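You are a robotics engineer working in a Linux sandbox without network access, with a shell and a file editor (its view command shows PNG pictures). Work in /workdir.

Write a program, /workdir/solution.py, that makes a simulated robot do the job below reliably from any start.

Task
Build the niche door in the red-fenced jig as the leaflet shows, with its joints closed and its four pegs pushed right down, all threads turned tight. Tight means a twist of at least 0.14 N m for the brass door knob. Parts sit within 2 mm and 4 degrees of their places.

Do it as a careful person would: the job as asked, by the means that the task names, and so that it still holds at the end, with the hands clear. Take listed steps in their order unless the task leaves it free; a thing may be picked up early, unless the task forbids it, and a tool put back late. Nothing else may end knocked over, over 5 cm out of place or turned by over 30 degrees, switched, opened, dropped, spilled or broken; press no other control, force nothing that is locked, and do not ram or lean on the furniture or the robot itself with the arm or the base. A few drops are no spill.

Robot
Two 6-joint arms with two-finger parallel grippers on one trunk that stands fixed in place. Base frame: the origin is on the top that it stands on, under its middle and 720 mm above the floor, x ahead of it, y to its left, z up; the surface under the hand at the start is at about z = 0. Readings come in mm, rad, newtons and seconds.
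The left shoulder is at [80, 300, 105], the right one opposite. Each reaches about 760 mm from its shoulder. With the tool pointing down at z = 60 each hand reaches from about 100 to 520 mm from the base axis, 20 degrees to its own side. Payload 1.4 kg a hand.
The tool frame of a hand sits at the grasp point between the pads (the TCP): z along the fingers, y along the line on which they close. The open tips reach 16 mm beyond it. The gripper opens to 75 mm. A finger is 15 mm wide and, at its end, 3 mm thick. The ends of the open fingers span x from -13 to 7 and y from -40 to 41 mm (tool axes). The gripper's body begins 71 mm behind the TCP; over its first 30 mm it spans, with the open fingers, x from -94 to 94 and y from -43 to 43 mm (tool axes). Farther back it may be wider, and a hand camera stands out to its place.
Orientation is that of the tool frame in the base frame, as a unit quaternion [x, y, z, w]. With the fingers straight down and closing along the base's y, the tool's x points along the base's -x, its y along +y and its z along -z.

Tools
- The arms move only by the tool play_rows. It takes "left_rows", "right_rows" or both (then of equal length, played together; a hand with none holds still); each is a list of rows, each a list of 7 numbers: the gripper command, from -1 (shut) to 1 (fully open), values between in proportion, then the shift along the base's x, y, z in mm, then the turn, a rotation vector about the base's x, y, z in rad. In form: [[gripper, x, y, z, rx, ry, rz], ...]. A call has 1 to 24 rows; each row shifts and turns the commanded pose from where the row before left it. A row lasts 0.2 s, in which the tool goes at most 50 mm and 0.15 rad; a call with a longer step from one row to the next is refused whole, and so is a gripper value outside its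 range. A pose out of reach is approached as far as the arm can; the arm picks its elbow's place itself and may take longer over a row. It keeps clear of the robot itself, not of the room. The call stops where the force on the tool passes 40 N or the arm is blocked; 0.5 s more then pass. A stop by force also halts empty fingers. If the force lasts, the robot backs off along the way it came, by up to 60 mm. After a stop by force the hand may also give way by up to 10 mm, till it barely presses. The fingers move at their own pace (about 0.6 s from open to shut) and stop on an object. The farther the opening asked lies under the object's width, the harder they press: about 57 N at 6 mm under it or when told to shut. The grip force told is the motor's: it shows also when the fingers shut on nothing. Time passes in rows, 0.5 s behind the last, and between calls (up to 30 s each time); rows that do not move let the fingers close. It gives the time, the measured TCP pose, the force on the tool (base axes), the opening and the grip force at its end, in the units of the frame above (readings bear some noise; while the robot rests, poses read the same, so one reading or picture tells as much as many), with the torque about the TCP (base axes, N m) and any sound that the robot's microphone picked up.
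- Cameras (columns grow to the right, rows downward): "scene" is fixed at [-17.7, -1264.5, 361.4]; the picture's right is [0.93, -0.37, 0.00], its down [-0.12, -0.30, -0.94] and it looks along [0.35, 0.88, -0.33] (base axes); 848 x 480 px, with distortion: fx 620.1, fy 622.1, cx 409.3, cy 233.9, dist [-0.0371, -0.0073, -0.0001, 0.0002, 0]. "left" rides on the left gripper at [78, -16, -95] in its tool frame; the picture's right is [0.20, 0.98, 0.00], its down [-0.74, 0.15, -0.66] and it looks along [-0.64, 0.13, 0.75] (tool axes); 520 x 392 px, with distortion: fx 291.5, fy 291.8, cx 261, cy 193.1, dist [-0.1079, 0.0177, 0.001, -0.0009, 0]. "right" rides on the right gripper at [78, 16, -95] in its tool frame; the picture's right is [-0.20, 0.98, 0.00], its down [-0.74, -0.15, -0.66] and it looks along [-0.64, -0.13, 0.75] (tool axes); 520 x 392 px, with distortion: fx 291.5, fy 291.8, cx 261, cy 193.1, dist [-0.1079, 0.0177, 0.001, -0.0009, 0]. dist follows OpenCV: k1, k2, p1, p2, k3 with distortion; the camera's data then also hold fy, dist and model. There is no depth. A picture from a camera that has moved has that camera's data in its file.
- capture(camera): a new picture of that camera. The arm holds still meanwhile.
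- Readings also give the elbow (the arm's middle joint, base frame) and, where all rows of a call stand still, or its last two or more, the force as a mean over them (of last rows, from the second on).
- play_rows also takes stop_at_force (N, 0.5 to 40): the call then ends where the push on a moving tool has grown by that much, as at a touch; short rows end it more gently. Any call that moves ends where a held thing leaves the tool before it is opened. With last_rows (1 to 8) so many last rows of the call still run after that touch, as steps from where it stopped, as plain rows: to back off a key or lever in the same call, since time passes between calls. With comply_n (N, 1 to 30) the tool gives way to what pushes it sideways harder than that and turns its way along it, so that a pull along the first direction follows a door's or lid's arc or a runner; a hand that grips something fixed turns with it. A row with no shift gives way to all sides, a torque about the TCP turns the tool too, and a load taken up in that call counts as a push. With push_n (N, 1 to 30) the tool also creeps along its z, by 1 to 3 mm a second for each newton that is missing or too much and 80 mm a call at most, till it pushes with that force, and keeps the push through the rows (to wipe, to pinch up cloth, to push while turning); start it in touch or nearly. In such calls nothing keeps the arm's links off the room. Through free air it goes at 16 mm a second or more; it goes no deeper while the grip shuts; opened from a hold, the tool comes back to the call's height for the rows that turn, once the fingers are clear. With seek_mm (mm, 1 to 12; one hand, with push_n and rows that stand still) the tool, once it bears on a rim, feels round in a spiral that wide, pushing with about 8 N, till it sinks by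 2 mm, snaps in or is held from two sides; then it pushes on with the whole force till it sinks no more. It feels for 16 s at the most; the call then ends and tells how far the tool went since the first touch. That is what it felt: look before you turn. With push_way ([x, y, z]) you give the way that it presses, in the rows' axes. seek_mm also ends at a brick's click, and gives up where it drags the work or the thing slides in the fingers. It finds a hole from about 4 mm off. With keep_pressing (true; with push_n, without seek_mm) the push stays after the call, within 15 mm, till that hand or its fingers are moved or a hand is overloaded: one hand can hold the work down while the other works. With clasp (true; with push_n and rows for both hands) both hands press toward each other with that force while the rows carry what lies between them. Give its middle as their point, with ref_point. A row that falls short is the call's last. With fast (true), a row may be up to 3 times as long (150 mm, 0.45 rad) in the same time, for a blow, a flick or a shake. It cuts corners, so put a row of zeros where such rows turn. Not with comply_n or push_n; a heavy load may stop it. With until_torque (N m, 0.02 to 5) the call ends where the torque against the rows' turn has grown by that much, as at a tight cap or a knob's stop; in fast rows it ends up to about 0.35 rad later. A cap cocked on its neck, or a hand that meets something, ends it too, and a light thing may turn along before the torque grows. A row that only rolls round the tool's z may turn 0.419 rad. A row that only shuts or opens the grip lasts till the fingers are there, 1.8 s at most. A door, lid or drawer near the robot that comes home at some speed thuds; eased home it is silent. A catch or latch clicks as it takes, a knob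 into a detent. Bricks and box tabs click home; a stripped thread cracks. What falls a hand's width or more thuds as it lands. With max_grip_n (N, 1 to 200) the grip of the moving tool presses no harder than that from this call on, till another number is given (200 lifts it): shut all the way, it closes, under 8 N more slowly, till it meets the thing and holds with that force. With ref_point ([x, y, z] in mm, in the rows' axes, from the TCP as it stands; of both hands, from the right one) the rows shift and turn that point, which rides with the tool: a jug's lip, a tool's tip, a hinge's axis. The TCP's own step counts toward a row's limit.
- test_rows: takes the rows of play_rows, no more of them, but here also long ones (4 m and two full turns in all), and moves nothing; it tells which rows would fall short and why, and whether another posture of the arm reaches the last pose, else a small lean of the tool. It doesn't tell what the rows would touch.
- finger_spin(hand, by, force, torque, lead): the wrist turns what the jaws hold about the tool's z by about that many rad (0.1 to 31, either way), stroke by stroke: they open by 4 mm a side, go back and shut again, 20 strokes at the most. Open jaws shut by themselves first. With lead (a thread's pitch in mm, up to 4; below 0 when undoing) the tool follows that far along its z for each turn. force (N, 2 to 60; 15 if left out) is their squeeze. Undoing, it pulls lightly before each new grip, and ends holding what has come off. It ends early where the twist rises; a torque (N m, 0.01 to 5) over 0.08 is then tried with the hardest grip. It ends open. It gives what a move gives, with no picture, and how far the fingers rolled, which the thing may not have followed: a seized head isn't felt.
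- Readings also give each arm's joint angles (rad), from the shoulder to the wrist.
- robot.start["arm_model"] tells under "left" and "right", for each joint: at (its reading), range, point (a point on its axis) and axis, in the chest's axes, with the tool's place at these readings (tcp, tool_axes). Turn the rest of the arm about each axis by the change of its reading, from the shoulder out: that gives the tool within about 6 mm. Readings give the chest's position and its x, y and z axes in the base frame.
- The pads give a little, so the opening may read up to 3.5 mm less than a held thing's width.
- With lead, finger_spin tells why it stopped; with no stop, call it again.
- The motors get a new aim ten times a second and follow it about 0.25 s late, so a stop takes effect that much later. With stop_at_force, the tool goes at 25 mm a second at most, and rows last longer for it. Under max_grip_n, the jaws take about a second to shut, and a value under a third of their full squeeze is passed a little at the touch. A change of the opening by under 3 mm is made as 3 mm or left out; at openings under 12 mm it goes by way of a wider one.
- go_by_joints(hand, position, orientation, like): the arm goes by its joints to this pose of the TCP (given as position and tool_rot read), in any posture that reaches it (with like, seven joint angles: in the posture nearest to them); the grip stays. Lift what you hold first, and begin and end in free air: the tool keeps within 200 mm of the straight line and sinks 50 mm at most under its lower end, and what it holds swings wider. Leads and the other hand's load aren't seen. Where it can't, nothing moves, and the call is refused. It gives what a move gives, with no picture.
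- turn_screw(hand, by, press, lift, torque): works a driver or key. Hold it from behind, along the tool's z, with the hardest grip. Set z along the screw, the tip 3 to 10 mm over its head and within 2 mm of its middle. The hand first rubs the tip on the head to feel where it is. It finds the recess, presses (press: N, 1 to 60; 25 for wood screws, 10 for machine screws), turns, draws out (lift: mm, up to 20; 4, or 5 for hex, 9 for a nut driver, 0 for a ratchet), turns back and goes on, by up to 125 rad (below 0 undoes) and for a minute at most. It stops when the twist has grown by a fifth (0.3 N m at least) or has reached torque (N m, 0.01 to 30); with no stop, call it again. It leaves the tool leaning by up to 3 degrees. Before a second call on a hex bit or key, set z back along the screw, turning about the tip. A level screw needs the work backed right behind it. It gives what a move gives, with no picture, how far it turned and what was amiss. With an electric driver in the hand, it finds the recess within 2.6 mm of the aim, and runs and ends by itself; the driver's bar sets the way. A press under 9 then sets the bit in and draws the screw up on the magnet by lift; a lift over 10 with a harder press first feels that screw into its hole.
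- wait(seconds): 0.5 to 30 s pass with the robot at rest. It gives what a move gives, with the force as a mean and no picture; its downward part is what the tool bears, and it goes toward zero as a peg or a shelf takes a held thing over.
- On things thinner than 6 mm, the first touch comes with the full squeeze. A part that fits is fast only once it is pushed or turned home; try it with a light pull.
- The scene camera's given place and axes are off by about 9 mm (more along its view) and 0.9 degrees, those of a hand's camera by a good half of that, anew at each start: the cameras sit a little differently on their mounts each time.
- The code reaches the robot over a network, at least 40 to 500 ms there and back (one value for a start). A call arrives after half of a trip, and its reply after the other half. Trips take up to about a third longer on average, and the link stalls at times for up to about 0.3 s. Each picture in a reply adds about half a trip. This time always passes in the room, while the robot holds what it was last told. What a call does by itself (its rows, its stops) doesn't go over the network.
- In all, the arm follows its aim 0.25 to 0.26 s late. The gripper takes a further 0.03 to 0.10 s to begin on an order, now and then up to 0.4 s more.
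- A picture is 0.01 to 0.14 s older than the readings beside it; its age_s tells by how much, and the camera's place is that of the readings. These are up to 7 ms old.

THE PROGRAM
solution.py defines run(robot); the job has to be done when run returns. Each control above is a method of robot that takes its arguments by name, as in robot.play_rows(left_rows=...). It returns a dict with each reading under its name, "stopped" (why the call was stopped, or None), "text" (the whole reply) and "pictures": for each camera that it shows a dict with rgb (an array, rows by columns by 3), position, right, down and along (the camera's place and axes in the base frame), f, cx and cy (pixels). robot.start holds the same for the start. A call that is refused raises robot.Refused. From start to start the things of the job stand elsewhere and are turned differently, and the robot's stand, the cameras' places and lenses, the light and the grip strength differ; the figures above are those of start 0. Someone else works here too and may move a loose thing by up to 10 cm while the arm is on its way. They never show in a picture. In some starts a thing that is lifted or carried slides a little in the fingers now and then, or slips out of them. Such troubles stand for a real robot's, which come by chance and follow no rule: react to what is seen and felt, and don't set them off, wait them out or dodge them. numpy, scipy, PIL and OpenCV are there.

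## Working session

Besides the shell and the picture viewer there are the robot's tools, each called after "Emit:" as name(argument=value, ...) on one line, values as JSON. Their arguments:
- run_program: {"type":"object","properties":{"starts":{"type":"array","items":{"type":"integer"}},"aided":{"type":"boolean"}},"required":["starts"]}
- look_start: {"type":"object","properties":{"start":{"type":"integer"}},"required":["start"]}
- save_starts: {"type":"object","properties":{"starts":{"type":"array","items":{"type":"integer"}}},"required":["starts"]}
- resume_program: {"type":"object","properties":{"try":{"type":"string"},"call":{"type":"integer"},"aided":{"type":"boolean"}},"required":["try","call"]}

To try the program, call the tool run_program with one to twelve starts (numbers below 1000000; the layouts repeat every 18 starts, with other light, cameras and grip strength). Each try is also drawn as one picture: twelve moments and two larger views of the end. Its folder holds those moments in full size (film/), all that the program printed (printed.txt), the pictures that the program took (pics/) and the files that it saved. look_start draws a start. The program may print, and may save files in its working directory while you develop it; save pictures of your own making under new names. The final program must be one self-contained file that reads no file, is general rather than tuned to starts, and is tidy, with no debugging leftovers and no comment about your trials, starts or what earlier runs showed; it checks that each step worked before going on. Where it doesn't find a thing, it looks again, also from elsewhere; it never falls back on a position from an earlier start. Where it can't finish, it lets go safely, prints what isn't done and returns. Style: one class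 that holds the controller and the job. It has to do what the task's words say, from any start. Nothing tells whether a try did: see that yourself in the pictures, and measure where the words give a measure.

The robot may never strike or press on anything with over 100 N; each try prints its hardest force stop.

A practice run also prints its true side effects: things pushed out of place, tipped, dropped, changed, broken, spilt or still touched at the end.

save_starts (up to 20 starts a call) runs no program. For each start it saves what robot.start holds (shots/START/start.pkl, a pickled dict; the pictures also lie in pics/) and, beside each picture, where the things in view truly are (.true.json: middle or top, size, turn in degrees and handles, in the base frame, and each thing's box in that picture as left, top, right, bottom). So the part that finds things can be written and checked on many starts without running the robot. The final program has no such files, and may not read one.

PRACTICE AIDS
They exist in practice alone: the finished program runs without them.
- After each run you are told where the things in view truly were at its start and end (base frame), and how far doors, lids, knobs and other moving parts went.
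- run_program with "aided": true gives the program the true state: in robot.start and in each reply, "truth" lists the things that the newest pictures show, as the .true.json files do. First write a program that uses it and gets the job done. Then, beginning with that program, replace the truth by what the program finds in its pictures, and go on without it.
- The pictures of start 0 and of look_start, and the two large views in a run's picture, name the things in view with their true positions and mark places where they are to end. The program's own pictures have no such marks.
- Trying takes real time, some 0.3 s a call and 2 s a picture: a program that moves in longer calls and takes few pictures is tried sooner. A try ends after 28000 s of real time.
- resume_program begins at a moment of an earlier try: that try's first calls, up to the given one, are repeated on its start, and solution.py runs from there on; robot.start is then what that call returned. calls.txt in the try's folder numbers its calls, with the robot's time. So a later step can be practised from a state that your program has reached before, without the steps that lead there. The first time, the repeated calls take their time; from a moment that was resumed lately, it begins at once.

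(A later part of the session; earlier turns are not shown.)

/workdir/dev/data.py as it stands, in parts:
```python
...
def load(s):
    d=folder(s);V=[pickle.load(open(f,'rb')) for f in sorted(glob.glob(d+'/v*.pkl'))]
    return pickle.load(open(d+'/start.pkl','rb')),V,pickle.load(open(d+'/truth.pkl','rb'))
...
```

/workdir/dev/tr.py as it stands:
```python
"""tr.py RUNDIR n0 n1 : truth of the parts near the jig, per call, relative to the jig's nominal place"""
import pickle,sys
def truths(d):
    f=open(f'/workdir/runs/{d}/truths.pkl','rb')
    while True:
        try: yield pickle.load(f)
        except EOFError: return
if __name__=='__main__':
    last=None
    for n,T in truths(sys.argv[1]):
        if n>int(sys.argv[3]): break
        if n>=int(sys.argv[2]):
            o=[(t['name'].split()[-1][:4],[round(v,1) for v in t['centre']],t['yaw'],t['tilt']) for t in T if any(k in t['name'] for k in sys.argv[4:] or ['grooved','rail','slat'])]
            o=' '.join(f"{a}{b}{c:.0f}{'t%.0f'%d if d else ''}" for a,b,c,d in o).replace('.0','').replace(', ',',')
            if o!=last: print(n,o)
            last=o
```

Emit:
run_program(starts=[1,12,17,14], aided=true)

```text
start 1: the program ran to its end; ended at 1100 s after 473 calls; force stops 0; side effects: none; picture: runs/028_start1/film.png
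truly, at the start (base frame, mm): studded door stile middle [228.0, -526.0, 15.0], turned -88.0 degrees; door rail middle [238.0, -805.0, 10.0], turned 177.0 degrees; door rail middle [341.0, -691.0, 10.0], turned -25.0 degrees; beadboard slat middle [203.0, -74.0, 8.0], turned 89.0 degrees; beadboard slat middle [206.0, 8.0, 8.0], turned -83.0 degrees; beadboard slat middle [329.0, 160.0, 8.0], turned 6.0 degrees; walnut peg middle [502.0, 151.0, 18.0], turned -124.0 degrees; walnut peg middle [543.0, 18.0, 18.0], turned -115.0 degrees; walnut peg middle [495.0, -24.0, 18.0], turned -19.0 degrees; walnut peg middle [384.0, -14.0, 18.0], turned -79.0 degrees; brass door knob middle [457.0, -536.0, 14.0], turned 179.0 degrees; grooved door stile middle [340.0, -167.0, 22.0], turned -90.0 degrees; leaflet middle [617.0, -303.0, 133.0], turned -86.0 degrees
truly, at the end (base frame, mm): studded door stile middle [228.0, -526.0, 15.0], turned -88.0 degrees; door rail middle [236.0, -265.0, 22.0], turned -90.0 degrees; door rail middle [443.0, -265.0, 22.0], turned 91.0 degrees; beadboard slat middle [291.0, -158.0, 39.0], turned 25.0 degrees; beadboard slat middle [340.0, -212.0, 20.0], turned -90.0 degrees; beadboard slat middle [329.0, 160.0, 8.0], turned 6.0 degrees; walnut peg middle [543.0, 18.0, 18.0], turned -115.0 degrees; walnut peg middle [495.0, -24.0, 18.0], turned -19.0 degrees; walnut peg middle [384.0, -14.0, 18.0], turned -79.0 degrees; brass door knob middle [457.0, -536.0, 14.0], turned 179.0 degrees; grooved door stile middle [339.0, -167.0, 22.0], turned -90.0 degrees; leaflet middle [617.0, -303.0, 133.0], turned -86.0 degrees
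hold rail True [-1.1  0.1  5.7  0.  -1.1  0.4]
Trying again: the right arm was stopped: stopped in row 22 (right hand): the held thing left the tool; the commanded pose is now the measured one.
search slat [ 305. -185.   53.]
Trying again: the slat shows nowhere.
search slat [ 305. -185.   53.]
teps / parts[:, None], parts, axis=0))
    ~~~~~~~~~^^^^^^^^^^^^^^^^^^^^^^^^^^^^^^^^^^^^^^^^^^^^^^^^^^^^^^^^
  File "/workdir/dev/door.py", line 883, in play
    stopped = self.note(self.robot.play_rows(**{hand + "_rows": rows[first:first + 24]}, **options))
                        ~~~~~~~~~~~~~~~~~~~~^^^^^^^^^^^^^^^^^^^^^^^^^^^^^^^^^^^^^^^^^^^^^^^^^^^^^^^
  File "/workdir/dev/devbot.py", line 13, in call
    if s.n-s.first>s.budget or time.time()-s.t0>1100: raise Budget('call budget')
                                                      ^^^^^^^^^^^^^^^^^^^^^^^^^^^
devbot.Budget: call budget

start 12: the program ran to its end; ended at 951 s after 510 calls; force stops 0; side effects: none; picture: runs/028_start12/film.png
truly, at the start (base frame, mm): studded door stile middle [355.0, -90.0, 15.0], turned 89.0 degrees; door rail middle [215.0, -264.0, 10.0], turned -41.0 degrees; door rail middle [546.0, -277.0, 10.0], turned 89.0 degrees; beadboard slat middle [217.0, 336.0, 8.0], turned -103.0 degrees; beadboard slat middle [318.0, 431.0, 8.0], turned -90.0 degrees; beadboard slat middle [210.0, 520.0, 8.0], turned 80.0 degrees; walnut peg middle [406.0, 540.0, 18.0], turned -155.0 degrees; walnut peg middle [469.0, 431.0, 18.0], turned 139.0 degrees; walnut peg middle [475.0, 360.0, 18.0], turned -141.0 degrees; walnut peg middle [414.0, 350.0, 18.0], turned -102.0 degrees; brass door knob middle [391.0, -321.0, 14.0], turned 81.0 degrees; grooved door stile middle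 [340.0, 233.0, 22.0], turned -90.0 degrees; leaflet middle [608.0, 181.0, 133.0], turned -92.0 degrees
truly, at the end (base frame, mm): studded door stile middle [340.0, 38.0, 27.0], turned -90.0 degrees; door rail middle [443.0, 136.0, 22.0], turned 90.0 degrees; door rail middle [238.0, 136.0, 22.0], turned -90.0 degrees; beadboard slat middle [341.0, 138.0, 20.0], turned -90.0 degrees; beadboard slat middle [340.0, 188.0, 20.0], turned -90.0 degrees; beadboard slat middle [341.0, 89.0, 20.0], turned -90.0 degrees; walnut peg middle [406.0, 540.0, 18.0], turned -155.0 degrees; walnut peg middle [469.0, 431.0, 18.0], turned 139.0 degrees; walnut peg middle [475.0, 360.0, 18.0], turned -141.0 degrees; walnut peg middle [443.0, 227.0, 32.0], turned -104.0 degrees; brass door knob middle [391.0, -321.0, 14.0], turned 81.0 degrees; grooved door stile middle [340.0, 233.0, 22.0], turned -90.0 degrees; leaflet middle [608.0, 181.0, 133.0], turned -92.0 degrees
                        ~~~~~~~~~~~~^^^^^^
  File "/workdir/dev/devbot.py", line 40, in capture
    v=super().capture(hand);s.np+=1;v.n=s.robot.n
  File "/workdir/dev/door.py", line 839, in capture
    return self.make_view(hand, self.robot.capture(camera=hand)["pictures"][hand], self.reading)
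                                ~~~~~~~~~~~~~~~~~~^^^^^^^^^^^^^
  File "/workdir/dev/devbot.py", line 13, in call
    if s.n-s.first>s.budget or time.time()-s.t0>1100: raise Budget('call budget')
                                                      ^^^^^^^^^^^^^^^^^^^^^^^^^^^
devbot.Budget: call budget

start 17: the program ran to its end; ended at 975 s after 519 calls; force stops 0; side effects: none; picture: runs/028_start17/film.png
truly, at the start (base frame, mm): studded door stile middle [337.0, -498.0, 15.0], turned -96.0 degrees; door rail middle [267.0, -588.0, 10.0], turned -3.0 degrees; door rail middle [375.0, -773.0, 10.0], turned -80.0 degrees; beadboard slat middle [199.0, -74.0, 8.0], turned -76.0 degrees; beadboard slat middle [261.0, 37.0, 8.0], turned 90.0 degrees; beadboard slat middle [273.0, 160.0, 8.0], turned 122.0 degrees; walnut peg middle [484.0, 88.0, 5.0], turned -87.0 degrees; walnut peg middle [378.0, -5.0, 18.0], turned 108.0 degrees; walnut peg middle [358.0, -56.0, 18.0], turned 17.0 degrees; walnut peg middle [313.0, -68.0, 18.0], turned 69.0 degrees; brass door knob middle [507.0, -429.0, 14.0], turned 47.0 degrees; grooved door stile middle [340.0, -167.0, 22.0], turned -90.0 degrees; leaflet middle [650.0, -234.0, 133.0], turned -90.0 degrees
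truly, at the end (base frame, mm): studded door stile middle [339.0, -362.0, 27.0], turned -90.0 degrees; door rail middle [442.0, -264.0, 22.0], turned 90.0 degrees; door rail middle [237.0, -264.0, 22.0], turned -90.0 degrees; beadboard slat middle [340.0, -212.0, 20.0], turned -90.0 degrees; beadboard slat middle [339.0, -262.0, 20.0], turned -90.0 degrees; beadboard slat middle [339.0, -311.0, 20.0], turned -90.0 degrees; walnut peg middle [484.0, 88.0, 5.0], turned -87.0 degrees; walnut peg middle [378.0, -5.0, 18.0], turned 108.0 degrees; walnut peg middle [358.0, -56.0, 18.0], turned 17.0 degrees; walnut peg middle [443.0, -173.0, 32.0], turned -162.0 degrees; brass door knob middle [507.0, -429.0, 14.0], turned 47.0 degrees; grooved door stile middle [339.0, -167.0, 22.0], turned -90.0 degrees; leaflet middle [650.0, -234.0, 133.0], turned -90.0 degrees
hold rail True [ 0.6  0.  -0.3  0.1  2.8  1.4]
apart rail 1 [ 1.7 -5.4 -0.5  0.1 -0.   0.9]
teps / parts[:, None], parts, axis=0))
    ~~~~~~~~~^^^^^^^^^^^^^^^^^^^^^^^^^^^^^^^^^^^^^^^^^^^^^^^^^^^^^^^^
  File "/workdir/dev/door.py", line 883, in play
    stopped = self.note(self.robot.play_rows(**{hand + "_rows": rows[first:first + 24]}, **options))
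                        ~~~~~~~~~~~~~~~~~~~~^^^^^^^^^^^^^^^^^^^^^^^^^^^^^^^^^^^^^^^^^^^^^^^^^^^^^^^
  File "/workdir/dev/devbot.py", line 13, in call
    if s.n-s.first>s.budget or time.time()-s.t0>1100: raise Budget('call budget')
                                                      ^^^^^^^^^^^^^^^^^^^^^^^^^^^
devbot.Budget: call budget

start 14: the program ran to its end; ended at 1008 s after 622 calls; force stops 0; side effects: door peg is still touched; picture: runs/028_start14/film.png
truly, at the start (base frame, mm): studded door stile middle [592.0, -640.0, 15.0], turned -58.0 degrees; door rail middle [296.0, -534.0, 10.0], turned -6.0 degrees; door rail middle [149.0, -655.0, 10.0], turned 9.0 degrees; beadboard slat middle [288.0, 52.0, 8.0], turned -93.0 degrees; beadboard slat middle [530.0, 160.0, 8.0], turned -177.0 degrees; beadboard slat middle [223.0, 228.0, 8.0], turned 81.0 degrees; walnut peg middle [440.0, 175.0, 24.0], turned -90.0 degrees; walnut peg middle [440.0, 135.0, 24.0], turned -90.0 degrees; walnut peg middle [494.0, 9.0, 18.0], turned 78.0 degrees; walnut peg middle [373.0, -1.0, 18.0], turned -12.0 degrees; brass door knob middle [506.0, -512.0, 14.0], turned -107.0 degrees; grooved door stile middle [340.0, -67.0, 22.0], turned -90.0 degrees
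truly, at the end (base frame, mm): studded door stile middle [338.0, -262.0, 27.0], turned -90.0 degrees; door rail middle [441.0, -165.0, 22.0], turned 90.0 degrees; door rail middle [237.0, -165.0, 22.0], turned -90.0 degrees; beadboard slat middle [339.0, -112.0, 20.0], turned -90.0 degrees; beadboard slat middle [339.0, -211.0, 20.0], turned -90.0 degrees; beadboard slat middle [339.0, -162.0, 20.0], turned -90.0 degrees; walnut peg middle [236.0, -74.0, 32.0], turned -152.0 degrees; walnut peg middle [260.0, -252.0, 88.0], turned -62.0 degrees; walnut peg middle [442.0, -256.0, 32.0], turned 43.0 degrees; walnut peg middle [443.0, -73.0, 32.0], turned 27.0 degrees; brass door knob middle [506.0, -512.0, 14.0], turned -107.0 degrees; grooved door stile middle [339.0, -67.0, 22.0], turned -90.0 degrees; leaflet middle [664.0, -197.0, 133.0], turned -89.0 degrees
dragged [-47.6  29.1  -0.    0.    0.  -20.4]
search studded stile [ 557. -635.    0.]
found [ 569. -649.   -0.   -0.    0.   31.]
dragged [-57.1  34.7  -0.    0.    0.  -18.1]
search studded stile [ 513. -624.   -0.]
found [ 562. -647.   -0.   -0.    0.   29.]
dragged [-55.5  35.3  -0.    0.    0.  -17.9]
search studded stile [ 510. -618.   -0.]
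found [ 555. -643.    0.   -0.    0.   28.]
dragged [-59.4  38.1  -0.    0.    0.  -19.1]
search studded stile [ 500. -612.    0.]
found [ 548. -638.   -0.   -0.    0.   27.]
teps / parts[:, None], parts, axis=0))
    ~~~~~~~~~^^^^^^^^^^^^^^^^^^^^^^^^^^^^^^^^^^^^^^^^^^^^^^^^^^^^^^^^
  File "/workdir/dev/door.py", line 883, in play
    stopped = self.note(self.robot.play_rows(**{hand + "_rows": rows[first:first + 24]}, **options))
                        ~~~~~~~~~~~~~~~~~~~~^^^^^^^^^^^^^^^^^^^^^^^^^^^^^^^^^^^^^^^^^^^^^^^^^^^^^^^
  File "/workdir/dev/devbot.py", line 13, in call
    if s.n-s.first>s.budget or time.time()-s.t0>1100: raise Budget('call budget')
                                                      ^^^^^^^^^^^^^^^^^^^^^^^^^^^
devbot.Budget: call budget
```

```bash
cd /workdir; export OMP_NUM_THREADS=1 OPENBLAS_NUM_THREADS=1; grep -n "checkpoint\|left at\|pushed to\|Trying\|plan \|^hold\|search\|apart" runs/028_start1/log.txt | cut -c1-220; cat dev/lt.py
```

```text
155:checkpoint rail1 call 48
156:plan rail [ 338.24 -690.99   -0.06  -25.81] right cost 2.1 goal 0 rest None take [ -3.08   0.    25.74   0.   -20.     0.  ] 0.0 s
174:hold rail True [-0.3 -0.   0.1  0.  -0.2 -0.1]
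207:left at [-0.2 -1.5 -0.5  0.2 -0.  -0.1]
221:pushed to [-0.4  0.9 -0.   0.  -0.  -0.1]
226:checkpoint rail2 call 97
227:plan rail [ 234.12 -804.74   -0.08  176.55] right cost 7.8 goal None rest [ 260. -335.   12. -120.] take [   4.23   -2.51   28.34  -10.17  -27.63 -175.25] 0.2 s
245:hold rail True [-1.9 -0.3 -1.  -0.  -0.2 -0.1]
251:plan rail [ 259.21 -333.46   11.99 -119.82] right cost 0.7 goal 0 rest None take [  0.   -0.   24.5   0.   -0.  180. ] 0.0 s
262:hold rail True [-1.1  0.1  5.7  0.  -1.1  0.4]
292:left at [ 0.  -1.2 -0.6  0.2 -0.  -0.1]
296:checkpoint slat1 call 149
297:plan slat [207.47   7.86   0.23   6.56] right cost 0.6 goal 0 rest None take [-0.   0.  18.8  0.  -0.   0. ] 0.0 s
312:hold slat True [-0.   0.2  0.1  0.4 -0.1  0.2]
367:left at [ -0.  -17.8  -0.3   0.2  -0.   -0.1]
383:pushed to [ 0.3  0.3  0.  -0.   0.  -0. ]
387:checkpoint slat2 call 205
388:plan slat [204.02 -74.37   0.27 178.56] right cost 2.2 goal 0 rest None take [24.   0.  18.8  0.  -0.   0. ] 0.0 s
399:Trying again: the right arm was stopped: stopped in row 22 (right hand): the held thing left the tool; the commanded pose is now the measured one.
400:checkpoint slat2_1 call 215
402:search slat [ 305. -185.   53.]
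838:Trying again: the slat shows nowhere.
839:checkpoint slat2_2 call 384
840:plan slat [ 305.35 -184.91   52.93  108.67] right cost 0.8 goal 0 rest None take [-0.   0.  18.8  0.  -0.   0. ] 0.0 s
844:search slat [ 305. -185.   53.]
"""lt.py RUNDIR n0 n1 [kinds]: log lines merged with truth"""
import sys,re
from tr import truths
d,a,b=sys.argv[1],int(sys.argv[2]),int(sys.argv[3]);K=sys.argv[4:] or ['grooved','rail','slat'];TT={}
try:
    for n,T in truths(d):
        if n>b: break
        if n>=a: TT[n]=T
except FileNotFoundError: pass
n=0;seen={}
for l in open(f'/workdir/runs/{d}/log.txt'):
    m=re.match(r'#(\d+) ',l)
    if m and (int(m[1])>n): n=int(m[1])
    if n>b: break
    if n<a: continue
    l=re.sub(r'\s+',' ',l.strip()).replace('[ ','[').replace(' ]',']').replace(', ',',').replace("'",'')
    if m and ' look ' not in l:
        mm=re.match(r'#(\d+) t\S+ (\w) (n\d+) (g\S+) d\[.*?\] (.*?)-> \[.*?\] F(\[.*?\]) (.*)',l)
        if mm: l=f'#{mm[1]} {mm[2]} {mm[3]} {mm[5]}F{mm[6]} {mm[7]}'
        o=[]
        for t in TT.get(int(m[1]),[]):
            if any(k in t['name'] for k in K):
                s=f"{t['name'].split()[-1][:4]}{[round(v) for v in t['centre']]}{t['yaw']:.0f}{'t%.0f'%t['tilt'] if t['tilt'] else ''}".replace(', ',',')
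                o.append(s)
        new=[s for s in o if s not in seen.get('last',[])];seen['last']=o or seen.get('last',[])
        if new: l+='  T: '+' '.join(new)
    print(l[:230])
```

View /workdir/runs/028_start1/film.png

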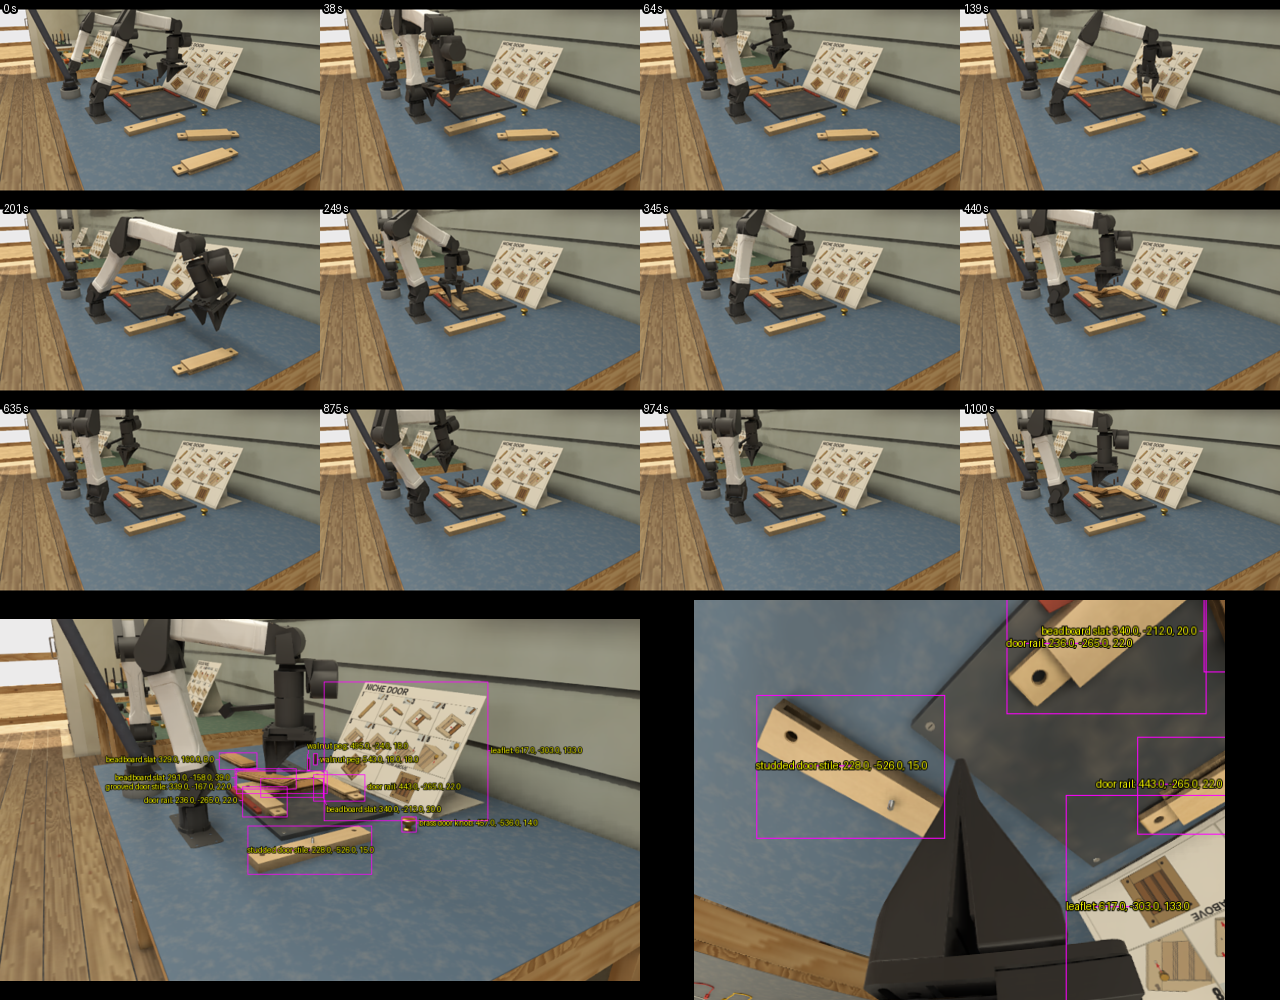

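```bash
cd /workdir; export OMP_NUM_THREADS=1 OPENBLAS_NUM_THREADS=1; python dev/lt.py 028_start1 205 232 slat | cut -c1-200; cat dev/show.py; cat dev/data.py; cat dev/t9.py | head -30
```

```text
#205 look r dtool [0.07 0.13 0.07 0.05 0. -0.08] [(jig,273,0.99),(groo,136,1.0),(stud,117,0.98),(knob,45,0.98),(leaf,79,1.0),(rail,241,0.9),(rail,68,0.99),(slat,277,0.84),(peg,50,0.94),(peg,35,1.0),(p
slat [0.4 0.5 0. -0. 0. -0.]
checkpoint slat2 call 205
plan slat [204.02 -74.37 0.27 178.56] right cost 2.2 goal 0 rest None take [24. 0. 18.8 0. -0. 0.] 0.0 s
#206 r n24 F[0.3 -0.2 0.1] w75.0  T: slat[203,-74,8]89 slat[340,-212,20]-90 slat[329,160,8]6
#207 r n20 F[-0.2 0.3 -0.1] w75.0
#208 look r dtool [-0.19 -0.09 -0.15 -0.08 0.03 -0.01] [(jig,57,0.88),(groo,21,0.78),(slat,288,0.82)]
#209 r n1 F[-0.7 0.1 -0.3] w75.0
#210 r n3 F[-0.7 -0.4 0.2] w75.0
#211 look r dtool [-0.31 0.23 -0.19 -0.06 0.06 0.06] [(jig,56,0.89),(groo,16,0.69),(slat,301,0.9)]
#212 r n1 F[0.8 0.3 1.2] w75.0
#213 r n1 {max_grip_n: 200} F[0.6 -0.4 -0.1] w54.2
#214 r n2 F[0.1 -0.2 -2.4] w54.2  T: slat[202,-77,25]89t1
#215 r n24 F[-0.9 -0.3 -0.9] w0.0 stopped in row 22 (right hand): the held thing left the tool; the commanded pose is now the measured one  T: slat[291,-158,39]25
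Trying again: the right arm was stopped: stopped in row 22 (right hand): the held thing left the tool; the commanded pose is now the measured one.
checkpoint slat2_1 call 215
#216 r n3 F[0.2 -0.5 0.4] w0.0
search slat [305. -185. 53.]
#217 r n24 F[-0.2 0.6 -0.1] w0.0
#219 r n24 F[-0.1 1. -0.5] w0.0
#220 r n8 F[0.6 -0.9 -0.6] w0.0
#221 l n24 F[-2.5 0.2 -0.5] w0.0
#222 l n21 F[-0.3 0.3 -0.2] w0.0
#218 look r dtool [-0.42 0.01 0.4 -0.08 0.02 0.18] [(jig,363,0.88),(groo,153,0.63),(leaf,42,1.0),(rail,251,0.91),(rail,69,0.97),(slat,377,0.79),(slat,399,0.64),(peg,34,1.0),(peg,50,1.0),(peg,33,1.0),(
weak [(slat,274,0.48)]
#223 look l dtool [0.14 -0.93 -0.06 -0.13 -0. -0.05] [(jig,570,0.68),(groo,189,0.76),(stud,352,0.94),(knob,21,0.67),(leaf,55,0.87),(rail,92,0.86),(rail,143,0.99),(peg,35,0.94),(peg,36,0.92)]
#224 l n7 F[-0.3 0.1 0.2] w0.0
#226 l n24 F[-0.1 -0.3 -0.5] w0.0
#227 l n21 F[-0.2 -0.1 -0.8] w0.0
#228 r n24 F[-1.3 0. -0.4] w0.0
#229 r n7 F[-0.2 -0.2 0.3] w0.0
#231 r n7 F[0.1 -0.3 -0.2] w0.0
import sys,glob,cv2,numpy as np
d=glob.glob(f'/workdir/runs/{int(sys.argv[1]):03d}_start{sys.argv[2]}*')[0];ims=[]
for n in sys.argv[3:]:
    im=cv2.imread(f'{d}/o{int(n):03d}.jpg').copy();cv2.putText(im,n,(5,25),0,.9,(0,255,255),2);ims.append(im)
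c=min(2,len(ims)) if len(ims)<5 else 3
if c==3: ims=[cv2.resize(i,(520,392),interpolation=cv2.INTER_AREA) for i in ims]
while len(ims)%c: ims.append(ims[0]*0)
cv2.imwrite('/workdir/out/a.png',np.vstack([np.hstack(ims[i:i+c]) for i in range(0,len(ims),c)]))
import glob,pickle
from devbot import *
from layouts import kind
def folder(s): return sorted(glob.glob(f'/workdir/runs/0[12]*_start{s}'))[0]
def load(s):
    d=folder(s);V=[pickle.load(open(f,'rb')) for f in sorted(glob.glob(d+'/v*.pkl'))]
    return pickle.load(open(d+'/start.pkl','rb')),V,pickle.load(open(d+'/truth.pkl','rb'))
class Fake:
    Refused=KeyError
    def __init__(s,st): s.start=st
def offline(s,cls=DoorBuilder):
    st,V,T=load(s);b=cls(Fake(st))
    for h in HANDS: b.calibrate_mount(h,st['pictures'][h])
    return b,[b.make_view(h,l,r) for h,l,r in V],T
def with_truth(b,T):
    for t in T:
        p=next(p for p in b.bodies if p.T is None and p.kind.split()[0] in t['name'])
        b.assume(p,truth_pose(t),spread((.5,.5,.1),(.05,.05,.5)))
    b.assume(b.jig,b.grooved.T@flat(0,0,-12,0),spread((.5,.5,0),(0,0,.2)));b.grooved.T=b.jig.T@flat(0,0,12,180)
def run_views(run,top=48,cls=DoorBuilder):
    """a fresh builder and the views of a run's survey"""
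    d=f'/workdir/runs/{run}';s=run.split('start')[-1].split('_')[0]
    st=pickle.load(open(d+'/start.pkl' if os.path.exists(d+'/start.pkl') else f'/workdir/shots/{s}/start.pkl','rb'));b=cls(Fake(st))
    b.mounts=[b.calibrate_mount(h,st['pictures'][h]) for h in HANDS];V=[]
    for f in sorted(glob.glob(d+'/v???.pkl')):
        if int(f[-7:-4])<=top: V.append(b.make_view(*pickle.load(open(f,'rb'))));V[-1].n=int(f[-7:-4])
    return b,V
from devbot import *
import glob
def cp(run,name):
    d=glob.glob(f'/workdir/runs/{run:03d}_*')[0] if isinstance(run,int) else '/workdir/runs/'+run
    b=DoorBuilder.__new__(DoorBuilder);n,s=pickle.load(open(f'{d}/cp_{name}.pkl','rb'));b.__dict__.update(s)
    for p in b.bodies:
        if p.kind in SHAPES: p.shape=SHAPES[p.kind]
    def view(k):
        h,l,r=pickle.load(open(f'{d}/v{k:03d}.pkl','rb'));return b.make_view(h,l,r)
    return b,view
if __name__=='__main__':
    b,view=cp(23,'peg1');ims=[]
    for k,box_ in((379,(200,100,330,230)),(250,(230,260,360,350))):
        v=view(k);im=v.lens['rgb'].copy();x0,y0,x1,y1=box_
        big=cv2.resize(np.clip((im[y0:y1,x0:x1]/255.)**.7*255,0,255).astype(np.uint8),(780,780*(y1-y0)//(x1-x0)),interpolation=cv2.INTER_CUBIC);m=cv2.resize(v.free[y0:y1,x0:x1],big.shape[1::-1],interpolation=cv2.INTER_NEAREST)
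        big[cv2.Canny((m*255).astype(np.uint8),50,100)>0]=(255,255,0);ims.append(np.pad(big,((0,780-len(big)),(0,0),(0,0))))
    save(ims)
```

```bash
cd /workdir; export OMP_NUM_THREADS=1 OPENBLAS_NUM_THREADS=1; ls runs/028_start1/v*.pkl | sed 's/.*\/v//;s/.pkl//' | tr '\n' ' '; python - <<'E'
import sys;sys.path.insert(0,'dev')
import pickle,cv2,numpy as np
ims=[]
for n in (218,225,230,232,234,236):
    try: h,l,r=pickle.load(open(f'runs/028_start1/v{n:03d}.pkl','rb'))
    except Exception as e: continue
    im=l['rgb'][:,:,::-1].copy();cv2.putText(im,str(n),(5,25),0,.9,(0,255,255),2);ims.append(im)
while len(ims)%3: ims.append(ims[0]*0)
cv2.imwrite('out/a.png',np.vstack([np.hstack(ims[i:i+3]) for i in range(0,len(ims),3)]))
E
```

```text
005 007 009 011 013 015 017 019 021 023 025 028 030 032 034 036 038 040 042 044 046 048 050 055 064 067 085 087 094 097 100 104 113 118 120 123 128 131 147 149 151 154 161 165 193 195 203 205 208 211 218 223 225 230 232 234 239 241 245 247 249 251 253 255 259 261 263 265 267 269 271 273 275 277 279 281 283 285 289 291 293 295 297 299 301 303 305 307 309 311 316 318 320 322 327 329 331 333 336 338 340 342 344 346 348 350 352 354 356 358 360 365 367 370 373 375 377 379 381 384 386 388 393 395 400 402 404 409 411 415 417 419 421 423 425 429 431 433 435 437 439 441 443 445 447 449 451 453 455 459 461 463 465 467 469 471 473 
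```

View /workdir/out/a.png

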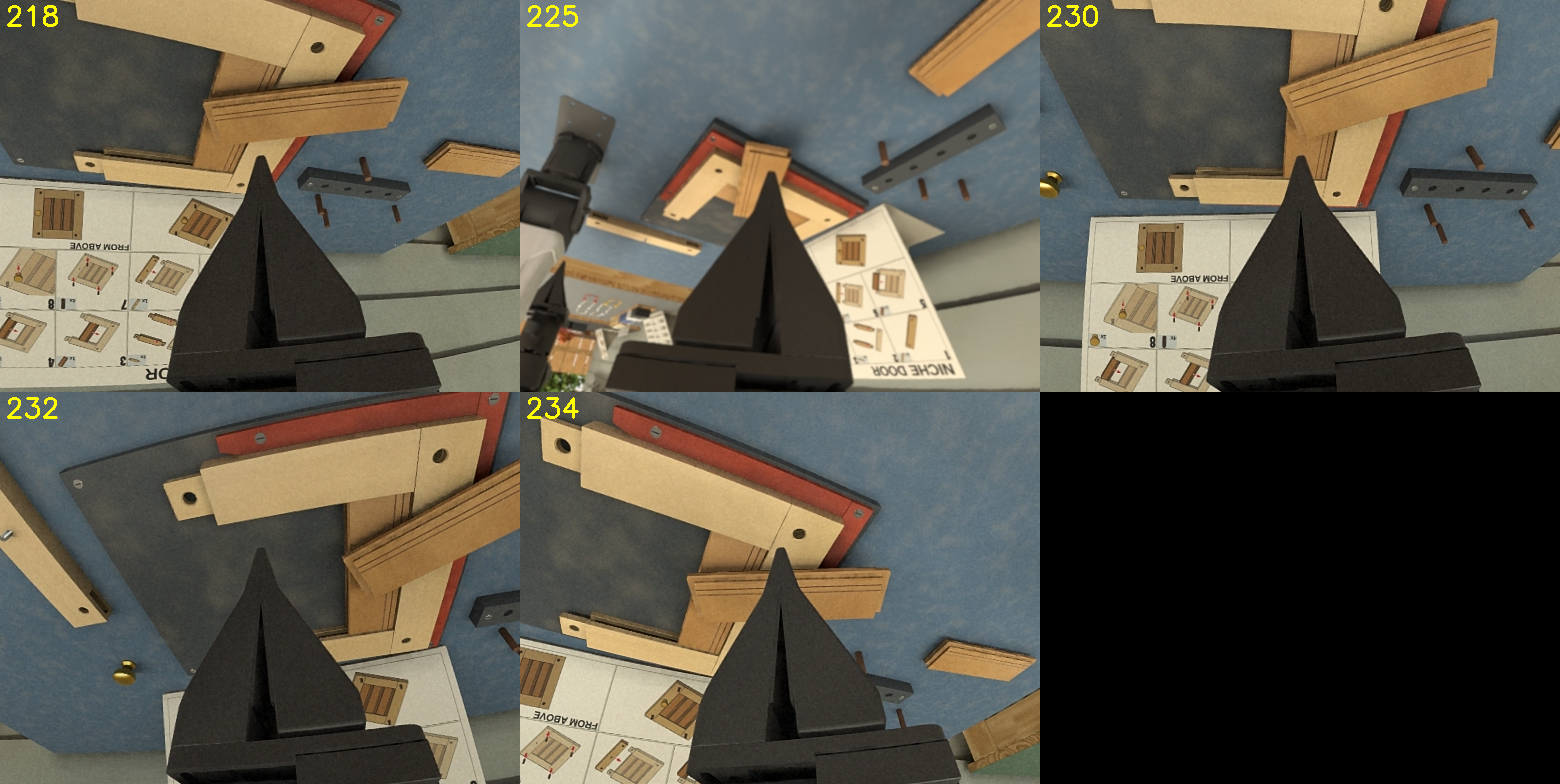

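```bash
cd /workdir; for d in runs/024* runs/025* runs/026* runs/027_start2 runs/028*; do python - "$d" <<'E'
import sys,os,glob
d=sys.argv[1];f=sorted(glob.glob(d+'/v???.pkl'))
if f:
  t=[os.path.getmtime(x) for x in f];print(d,len(f),'pics',f[-1][-7:-4],'calls',round(max(t)-min(t)),'s')
E
done; for s in 12 17 14; do echo == $s; grep "checkpoint\|left at\|pushed to\|Trying\|^plan \|search\|apart" runs/028_start$s/log.txt | cut -c1-150 | tr -s ' ' ; done
```

```text
runs/024_start0 1 pics 740 calls 0 s
runs/025_start1 117 pics 824 calls 1578 s
runs/025_start2 138 pics 557 calls 1212 s
runs/025_start3 119 pics 846 calls 1723 s
runs/025_start4 134 pics 957 calls 1876 s
runs/026_start3 32 pics 195 calls 175 s
runs/027_start2 153 pics 871 calls 1699 s
runs/028_start1 157 pics 473 calls 1086 s
runs/028_start12 82 pics 509 calls 1078 s
runs/028_start14 121 pics 615 calls 1084 s
runs/028_start17 85 pics 519 calls 1090 s
== 12
checkpoint rail1 call 48
plan rail [ 219.21 -263.04 -0.01 -40.87] right cost 6.8 goal 0 rest None take [-33.16 0. 25.31 0. -35. 0. ] 0.9 s
left at [-0.7 1.1 -0.1 -0.1 0. -0.4]
checkpoint rail2 call 84
plan rail [ 550.71 -277.32 -0.12 88.61] right cost 8.6 goal None rest [305. -5.64 12. 180. ] take [ 0. 2.33 27.2 9. 0. 180. 
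plan rail [ 305.04 -5.02 11.98 -179.97] right cost 1.8 goal 0 rest None take [ 3.08 -0. 25.74 0. -20. 180. ] 0.0 s
left at [-0.1 -0.4 0.2 -0.2 0. -0. ]
checkpoint slat1 call 144
plan slat [322.61 430.06 0.06 0.19] left cost 1.2 goal 0 rest None take [-0. 0. 18.8 0. -0. 0. ] 0.0 s
left at [ 0.6 -20.6 0.1 -0.2 0. 0.4]
pushed to [-0.3 0.6 0. -0. 0. 0. ]
checkpoint slat2 call 209
plan slat [221.49 334.49 0.05 -13.44] left cost 1.5 goal 0 rest None take [-0. 0. 18.8 0. -0. 0. ] 0.0 s
left at [ -0.2 -18.3 0.3 -0.2 0. 0.6]
pushed to [-0.6 0.9 0. -0. 0. 0.1]
checkpoint slat3 call 279
plan slat [214.24 517.91 0.02 169.97] left cost 1.9 goal 0 rest None take [-0. 0. 18.8 0. -0. 0. ] 0.0 s
left at [ -0.9 -22.9 0.5 -0.2 0. 0.1]
pushed to [-0.1 1. 0. -0. 0. 0.2]
checkpoint studdedstile call 383
plan studded stile [358.49 -90.28 0.34 178.88] right cost 8.2 goal None rest [170. -95.64 0. 150. ] take [ 0. 1.6 22.56 9. 0. 
plan studded stile [171.96 -94.3 0.02 149.81] right cost 1.3 goal 0 rest None take [ -1.56 0. 20.67 0. -10. 0. ] 0.0 s
left at [ -0.2 -15.9 0.7 -0.2 0. -0.4]
pushed to [-0.2 0.1 0. 0. -0. -0.2]
checkpoint peg1 call 458
plan peg [418.4 348.48 0.06 -1.98] left cost 1.6 goal 0 rest None take [ -2.48 0. 38.95 0. -16. 0. ] 0.1 s
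checkpoint peg2 call 509
plan peg [478.48 358.26 -0.17 15.83] left cost 1.4 goal 23 rest None take [ 0. 0. 37.8 0. -0. -120. ] 0.0 s
== 17
checkpoint rail1 call 48
plan rail [ 259.64 -588.79 -0.17 -3.4 ] right cost 0.7 goal 0 rest None take [-0. 0. 24.5 0. -0. 0. ] 0.0 s
left at [ 0.2 -1.2 -0.3 0.1 -0. 0. ]
checkpoint rail2 call 78
plan rail [ 366.59 -774.71 -0.01 -80.25] right cost 5.6 goal None rest [ 260. -335. 12. 60.] take [ -5.16 0. 25.31 0. -35. 0. ] 0
plan rail [ 260.38 -334.72 11.96 60.14] right cost 0.7 goal 0 rest None take [ 0. -0. 24.5 0. -0. 180. ] 0.0 s
left at [-0. -0.9 -0.4 0.1 -0. 0.1]
checkpoint slat1 call 135
plan slat [194.16 -75.05 0.2 13.53] right cost 1.5 goal 0 rest None take [24. 0. 18.8 0. -0. 0. ] 0.0 s
left at [ 0.6 -20.6 -0.2 0.1 -0. -0.1]
pushed to [ 0.5 0.4 0. -0. 0. 0. ]
checkpoint slat2 call 207
plan slat [256.24 35.67 0.13 179.71] right cost 2.5 goal 0 rest None take [24. 0. 18.8 0. -0. 0. ] 0.0 s
left at [ -0.6 -20.1 -0.3 0.1 -0. 0.2]
pushed to [-0.9 0.8 0. -0. 0. 0. ]
checkpoint slat3 call 301
plan slat [ 269.61 158.26 -0.04 -147.79] left cost 5.6 goal None rest [170. -65. 0. 30.] take [ 0. -0. 18.8 0. -0. 180. ] 0.4 s
plan slat [169.96 -65.84 0.02 29.83] right cost 0.6 goal 0 rest None take [-0. 0. 18.8 0. -0. 0. ] 0.0 s
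left at [ -0.4 -21.2 -0.3 0.1 -0. 0. ]
pushed to [-0.2 0.9 0. -0. 0. 0. ]
apart rail 1 [ 1.7 -5.4 -0.5 0.1 -0. 0.9]
checkpoint rail1_1 call 407
pushed to [ 0.6 0.7 -0. 0. 0. 0.2]
checkpoint studdedstile call 419
plan studded stile [ 329.44 -498.84 0.15 -6.44] right cost 0.6 goal 0 rest None take [-0. 0. 19.8 0. -0. 0. ] 0.0 s
left at [ -1.4 -14.2 -0.3 0.1 -0. -0.4]
pushed to [-0.4 0.5 0. 0. 0. 0. ]
checkpoint peg1 call 477
plan peg [307.84 -69.24 -0.06 -12.11] right cost 1.2 goal 18 rest None take [ 0. -0. 37.8 0. -0. 150. ] 0.1 s
checkpoint peg2 call 516
plan peg [353.06 -57.72 -0.07 5.28] right cost 0.9 goal 2 rest None take [ 0. -0. 37.8 0. -0. 135. ] 0.0 s
== 14
checkpoint rail1 call 47
plan rail [ 292.21 -535.36 -0.12 -6. ] right cost 0.9 goal 0 rest None take [-0. 0. 24.5 0. -0. 0. ] 0.0 s
left at [ 0.3 -1.1 -0.3 0.1 -0. 0.1]
checkpoint rail2 call 81
plan rail [ 144.28 -656.11 -0.08 9.13] right cost 0.6 goal 0 rest None take [ 0. -0. 24.5 0. -0. 180. ] 0.0 s
left at [-0.2 -1.2 -0.3 0. -0. -0. ]
checkpoint slat1 call 120
plan slat [287.59 49.44 0.18 -3.14] right cost 0.9 goal 0 rest None take [-0. 0. 18.8 0. -0. 0. ] 0.0 s
left at [ 0.1 -22.6 -0.2 0. -0. 0.1]
pushed to [ 0.1 0.4 0.1 -0. 0. 0.1]
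checkpoint slat2 call 198
plan slat [223.49 225.37 0.12 171.1 ] left cost 5.6 goal None rest [170. 25. 0. 30.] take [ 0. -0. 18.8 0. -0. 180. ] 1.1 s
plan slat [170.14 24.32 0.01 29.99] right cost 0.6 goal 0 rest None take [-0. 0. 18.8 0. -0. 0. ] 0.0 s
left at [ 0.4 -19.4 -0.2 0. -0. -0.3]
pushed to [ 0. 0.8 0.1 -0. 0. 0. ]
checkpoint slat3 call 276
plan slat [530.56 156.07 0.01 -87.58] left cost 6.5 goal None rest [170. 25. 0. 30.] take [ -1.87 0. 17.12 0. 12. 180. ] 0.7 s
plan slat [171.52 24.28 0. 29.84] right cost 0.6 goal 0 rest None take [-0. 0. 18.8 0. -0. 0. ] 0.0 s
left at [ 1.8 -22.6 -0.1 -0. -0. -0.1]
pushed to [ 1.6 1.4 0.1 -0. -0. 0. ]
checkpoint studdedstile call 351
plan studded stile [ 557.46 -634.36 0.06 24.82] right cost 9.2 goal None rest [ 350. -335. 12. 0.] take [-77.16 1.72 23.36 -10.94 -34.51 
plan studded stile [ 557.09 -634.66 0.04 24.68] right cost 9.2 goal None rest [ 350. -335. 12. 0.] take [-77.16 1.72 23.36 -10.94 -34.51 
search studded stile [ 557. -635. 0.]
search studded stile [ 513. -624. -0.]
search studded stile [ 510. -618. -0.]
search studded stile [ 500. -612. 0.]
plan studded stile [ 548.24 -638.31 -0.01 26.84] right cost 11.2 goal None rest [ 350. -335. 12. 0.] take [-77.16 1.72 23.36 -10.94 -34.51
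plan studded stile [ 356.54 -334.99 12.03 -0.39] right cost 0.6 goal 0 rest None take [-0. 0. 19.8 0. -0. 0. ] 0.0 s
left at [ 1.8 -13.7 -0.1 -0. -0. -0.1]
pushed to [ 0.3 -0.3 0. 0. -0. -0. ]
checkpoint peg1 call 486
plan peg [371.8 -4.15 0.05 -9.39] right cost 1.6 goal 2 rest None take [ -2.48 0. 38.95 0. -16. 0. ] 0.1 s
checkpoint peg2 call 525
plan peg [439.61 171.33 5.85 2.25] left cost 1.6 goal 20 rest None take [ -2.48 0. 38.95 0. -16. 0. ] 0.1 s
checkpoint peg3 call 570
plan peg [492.85 4.91 0.02 5.31] right cost 2.3 goal 0 rest None take [ -3.17 -1.83 39.04 0. -24. 30. ] 0.0 s
checkpoint peg4 call 609
plan peg [439.33 131.24 5.83 -1.09] right cost 3.0 goal 4 rest None take [ -5.01 -2.89 38.22 -0. -40. 30. ] 0.0 s
```

```bash
cd /workdir; export OMP_NUM_THREADS=1 OPENBLAS_NUM_THREADS=1; python dev/lt.py 028_start14 351 440 studded | grep -v "^weak" | cut -c1-190 | head -150
```

```text
#351 look l dtool [0.14 -0.02 0.2 -0.02 -0.05 -0.07] [(jig,236,0.86),(groo,124,0.99),(stud,186,0.87),(knob,19,0.63),(leaf,55,0.98),(rail,140,0.98),(rail,101,1.0),(slat,186,0.98),(slat,281,0.
slat [1. 1.2 0.1 -0. -0. 0.]
checkpoint studdedstile call 351
#352 l n24 F[-0.3 -0.1 -0.8] w0.0  T: stil[592,-640,15]-58
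#353 l n19 F[0.6 0.8 -0.1] w0.0
#354 r n19 F[-1.4 1.5 0.2] w0.0
#355 look r dtool [0.09 -0.16 1.15 -0. -0.14 -0.] [(stud,255,0.94)]
#356 r n3 F[-0.3 -0.5 1.] w0.0
#357 r n1 F[0.9 -1.6 0.] w0.0
#358 r n10 F[-1.8 1.8 3.5] w0.0
#359 r n5 F[-1.1 0.4 4.1] w0.0  T: stil[591,-640,15]-58
#360 r n5 F[2.6 -1.3 2.9] w0.0  T: stil[586,-638,15]-60
#361 r n5 F[2.9 -1.1 3.4] w0.0  T: stil[575,-635,15]-62
#362 r n5 F[2.3 -0.8 3.6] w0.0  T: stil[563,-631,15]-65
#363 r n7 F[-1.9 2.6 -0.3] w0.0
#364 r n5 F[-0.7 -0.3 -0.5] w0.0
dragged [-47.6 29.1 -0. 0. 0. -20.4]
#365 look r dtool [-0.09 -0.04 -0.27 0.11 0.01 -0.03] [(stud,337,0.95)]
plan studded stile [557.46 -634.36 0.06 24.82] right cost 9.2 goal None rest [350. -335. 12. 0.] take [-77.16 1.72 23.36 -10.94 -34.51 6.25] 0.5 s
#366 r n14 F[2. -3.3 0.3] w65.1
#367 look r dtool [-1.3 -0.56 -1.32 -0.03 0. -0.08] [(stud,241,0.93),(knob,50,0.86),(leaf,22,0.91)]
#368 r n2 F[-1.2 1.2 -0.6] w65.1
#369 r n3 F[0.6 -1.2 0.4] w65.1
#370 look r dtool [0.06 0.13 0.42 -0.05 0.02 0.08] [(stud,244,0.95),(knob,45,0.87),(leaf,14,1.0)]
#371 r n1 F[1.2 -1.6 0.3] w65.1
#372 r n1 F[1.7 -0.6 -0.1] w65.1
#373 r n1 F[0. -1.2 -0.1] w65.1
#374 r n1 F[-1.4 1.7 -0.1] w65.1
#375 r n1 {max_grip_n: 200} F[-1.4 2. 1.2] w0.0  T: stil[573,-646,15]-59
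#376 r n1 {max_grip_n: 200} F[-0.7 0.2 -0.3] w64.9  T: stil[573,-647,15]-59
#377 r n3 F[-2.8 4.2 -0.9] w64.9
plan studded stile [557.09 -634.66 0.04 24.68] right cost 9.2 goal None rest [350. -335. 12. 0.] take [-77.16 1.72 23.36 -10.94 -34.51 6.25] 0.5 s
#378 r n3 F[1.1 -1.7 1.] w64.9
#379 look r dtool [-0.37 -0.32 -0.64 0. 0.01 -0.1] [(knob,52,0.87),(leaf,22,0.91)]
search studded stile [557. -635. 0.]
#380 r n13 F[0.2 -1.3 0.6] w0.0
#381 look r dtool [0. 0. 0. 0. 0. 0.] NOFIT
#381 look r dtool [-0. 0.02 0.23 0.1 -0.04 -0.01] [(stud,379,0.95)]
found [569. -649. -0. -0. 0. 31.]
#382 r n9 F[-3.9 2.6 -1.] w0.0
#383 look r dtool [0.1 0.06 0.88 0.05 -0.03 -0.01] [(stud,314,0.93)]
#384 r n4 F[-3.7 1.6 -0.1] w0.0
#385 r n1 F[1. -0.7 -0.8] w0.0
#386 r n10 F[1. 1.1 4.1] w0.0
#387 r n5 F[1.2 -1.7 3.9] w0.0  T: stil[573,-646,15]-59
#388 r n5 F[0. 0.9 3.5] w0.0  T: stil[570,-645,15]-60
#389 r n5 F[3.9 -0.9 4.1] w0.0  T: stil[568,-644,15]-60
#390 r n5 F[-1. 0.9 1.5] w0.0  T: stil[567,-643,15]-60
#391 r n4 F[0.7 0.6 -0.9] w0.0
#392 r n5 F[-0.9 0.5 -0.4] w0.0
dragged [-57.1 34.7 -0. 0. 0. -18.1]
#393 look r dtool [0. 0. 0. 0. 0. 0.] NOFIT
search studded stile [513. -624. -0.]
#394 r n8 F[0.6 -0.2 0.2] w0.0
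#395 look r dtool [-0.2 -0.45 0.05 -0.06 0.01 -0.04] [(knob,37,0.81)]
#395 look r dtool [-0.14 -0.22 0.02 0.13 0.01 -0.04] [(stud,366,0.96),(knob,37,0.78)]
found [562. -647. -0. -0. 0. 29.]
#396 r n11 F[-0.2 1.3 0.6] w0.0
#397 look r dtool [-0.06 -0.01 0.62 0.1 0.04 -0.01] [(stud,368,0.93)]
#398 r n4 F[2.9 -1.9 -0.5] w0.0
#399 r n1 F[2.6 -1.7 0.9] w0.0
#400 r n10 F[0.9 -1.7 6.5] w0.0
#401 r n5 F[1.7 -0.7 3.4] w0.0
#402 r n5 F[1.9 -1.4 3.2] w0.0  T: stil[563,-640,15]-61
#403 r n5 F[2.3 -0.5 4.] w0.0  T: stil[561,-639,15]-62
#404 r n5 F[0.5 -0.7 2.3] w0.0
#405 r n4 F[-0.9 0.6 0.3] w0.0
#406 r n5 F[2.3 -0.7 -1.5] w0.0
dragged [-55.5 35.3 -0. 0. 0. -17.9]
#407 look r dtool [0. 0. 0. 0. 0. 0.] NOFIT
search studded stile [510. -618. -0.]
#408 r n8 F[0.3 -1.2 0.1] w0.0
#409 look r dtool [-0.04 -0.13 0.06 -0.02 -0.01 -0.01] [(knob,41,0.71)]
#409 look r dtool [0.07 -0.15 -0.04 0.1 0.04 -0.04] [(stud,367,0.96),(knob,41,0.71)]
found [555. -643. 0. -0. 0. 28.]
#410 r n11 F[-1.7 1. 0.9] w0.0
#411 look r dtool [-0.04 0.01 0.39 0.1 0.01 -0.01] [(stud,369,0.94)]
#412 r n4 F[-0.5 -1.2 0.8] w0.0
#413 r n1 F[1.4 -2.6 0.8] w0.0
#414 r n1 F[-1.8 0.8 -0.9] w0.0
#415 r n1 F[0.1 0.3 0.3] w0.0
#416 r n9 F[0.2 -1. 3.7] w0.0
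#417 r n5 F[3.6 -2.7 3.2] w0.0  T: stil[560,-638,15]-62
#418 r n5 F[-0.4 -0.2 3.] w0.0  T: stil[557,-636,15]-62
#419 r n5 F[0.5 -0.2 -0.6] w0.0  T: stil[554,-635,15]-63
#420 r n5 F[1.5 -0.6 1.8] w0.0
#421 r n4 F[0.4 0.9 -0.3] w0.0
#422 r n5 F[0.9 -0.1 -0.9] w0.0
dragged [-59.4 38.1 -0. 0. 0. -19.1]
#423 look r dtool [0. 0. 0. 0. 0. 0.] NOFIT
search studded stile [500. -612. 0.]
#424 r n8 F[-1. 0.6 -1.1] w0.0
#425 look r dtool [0.05 0.12 0.09 0.02 -0.02 0.01] [(knob,42,0.74)]
#425 look r dtool [-0.07 -0.08 0.1 0.07 0.02 -0.02] [(stud,387,0.95),(knob,42,0.76)]
found [548. -638. -0. -0. 0. 27.]
plan studded stile [548.24 -638.31 -0.01 26.84] right cost 11.2 goal None rest [350. -335. 12. 0.] take [-77.16 1.72 23.36 -10.94 -34.51 6.25] 0.5 s
#426 r n15 F[-3. 3.3 -1.1] w64.9
#427 look r dtool [-0.12 0.42 0.06 0.01 0.03 0.09] [(stud,242,0.93),(knob,52,0.96),(leaf,25,0.77)]
#428 r n2 F[-0.1 2. -0.3] w64.9
#429 r n3 F[3.5 -3.5 0.6] w64.9
#430 look r dtool [-0.31 0.18 -1.07 0.04 0.05 0.02] [(stud,247,0.95),(knob,48,0.9),(leaf,12,0.92)]
#431 r n1 F[1.7 -2.5 -0.1] w64.9
#432 r n1 {max_grip_n: 200} F[0.2 -1.4 0.5] w44.7  T: stil[554,-634,17]-63t4
#433 r n2 F[-1.7 0.9 -1.3] w44.7  T: stil[551,-633,28]-63t4
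#434 r n24 F[2. -1.5 0.1] w44.7  T: stil[445,-388,156]-80t9
#435 r n14 F[-0.8 -0.4 -0.2] w44.7  T: stil[350,-335,40]-89t6
#436 look r dtool [0.45 -0.24 0.17 0.15 0.09 0.01] [(stud,216,0.61),(knob,34,1.0),(leaf,24,0.92),(rail,69,0.77),(slat,361,0.86),(slat,77,0.79)]
hold studded stile True [1.3 -0.3 1.1 0.2 1.5 0.]
#437 r n2 F[-0.4 -0.1 -0.7] w44.5  T: stil[355,-332,29]-89t5
#438 r n2 F[-2.1 -0.6 1.1] w44.5  T: stil[360,-333,29]-90t5
#439 r n1 {max_grip_n: 200} F[-0.2 -0.5 0.1] w64.6  T: stil[360,-332,27]-90
#440 r n3 F[0.7 -1. -0.8] w64.6
```

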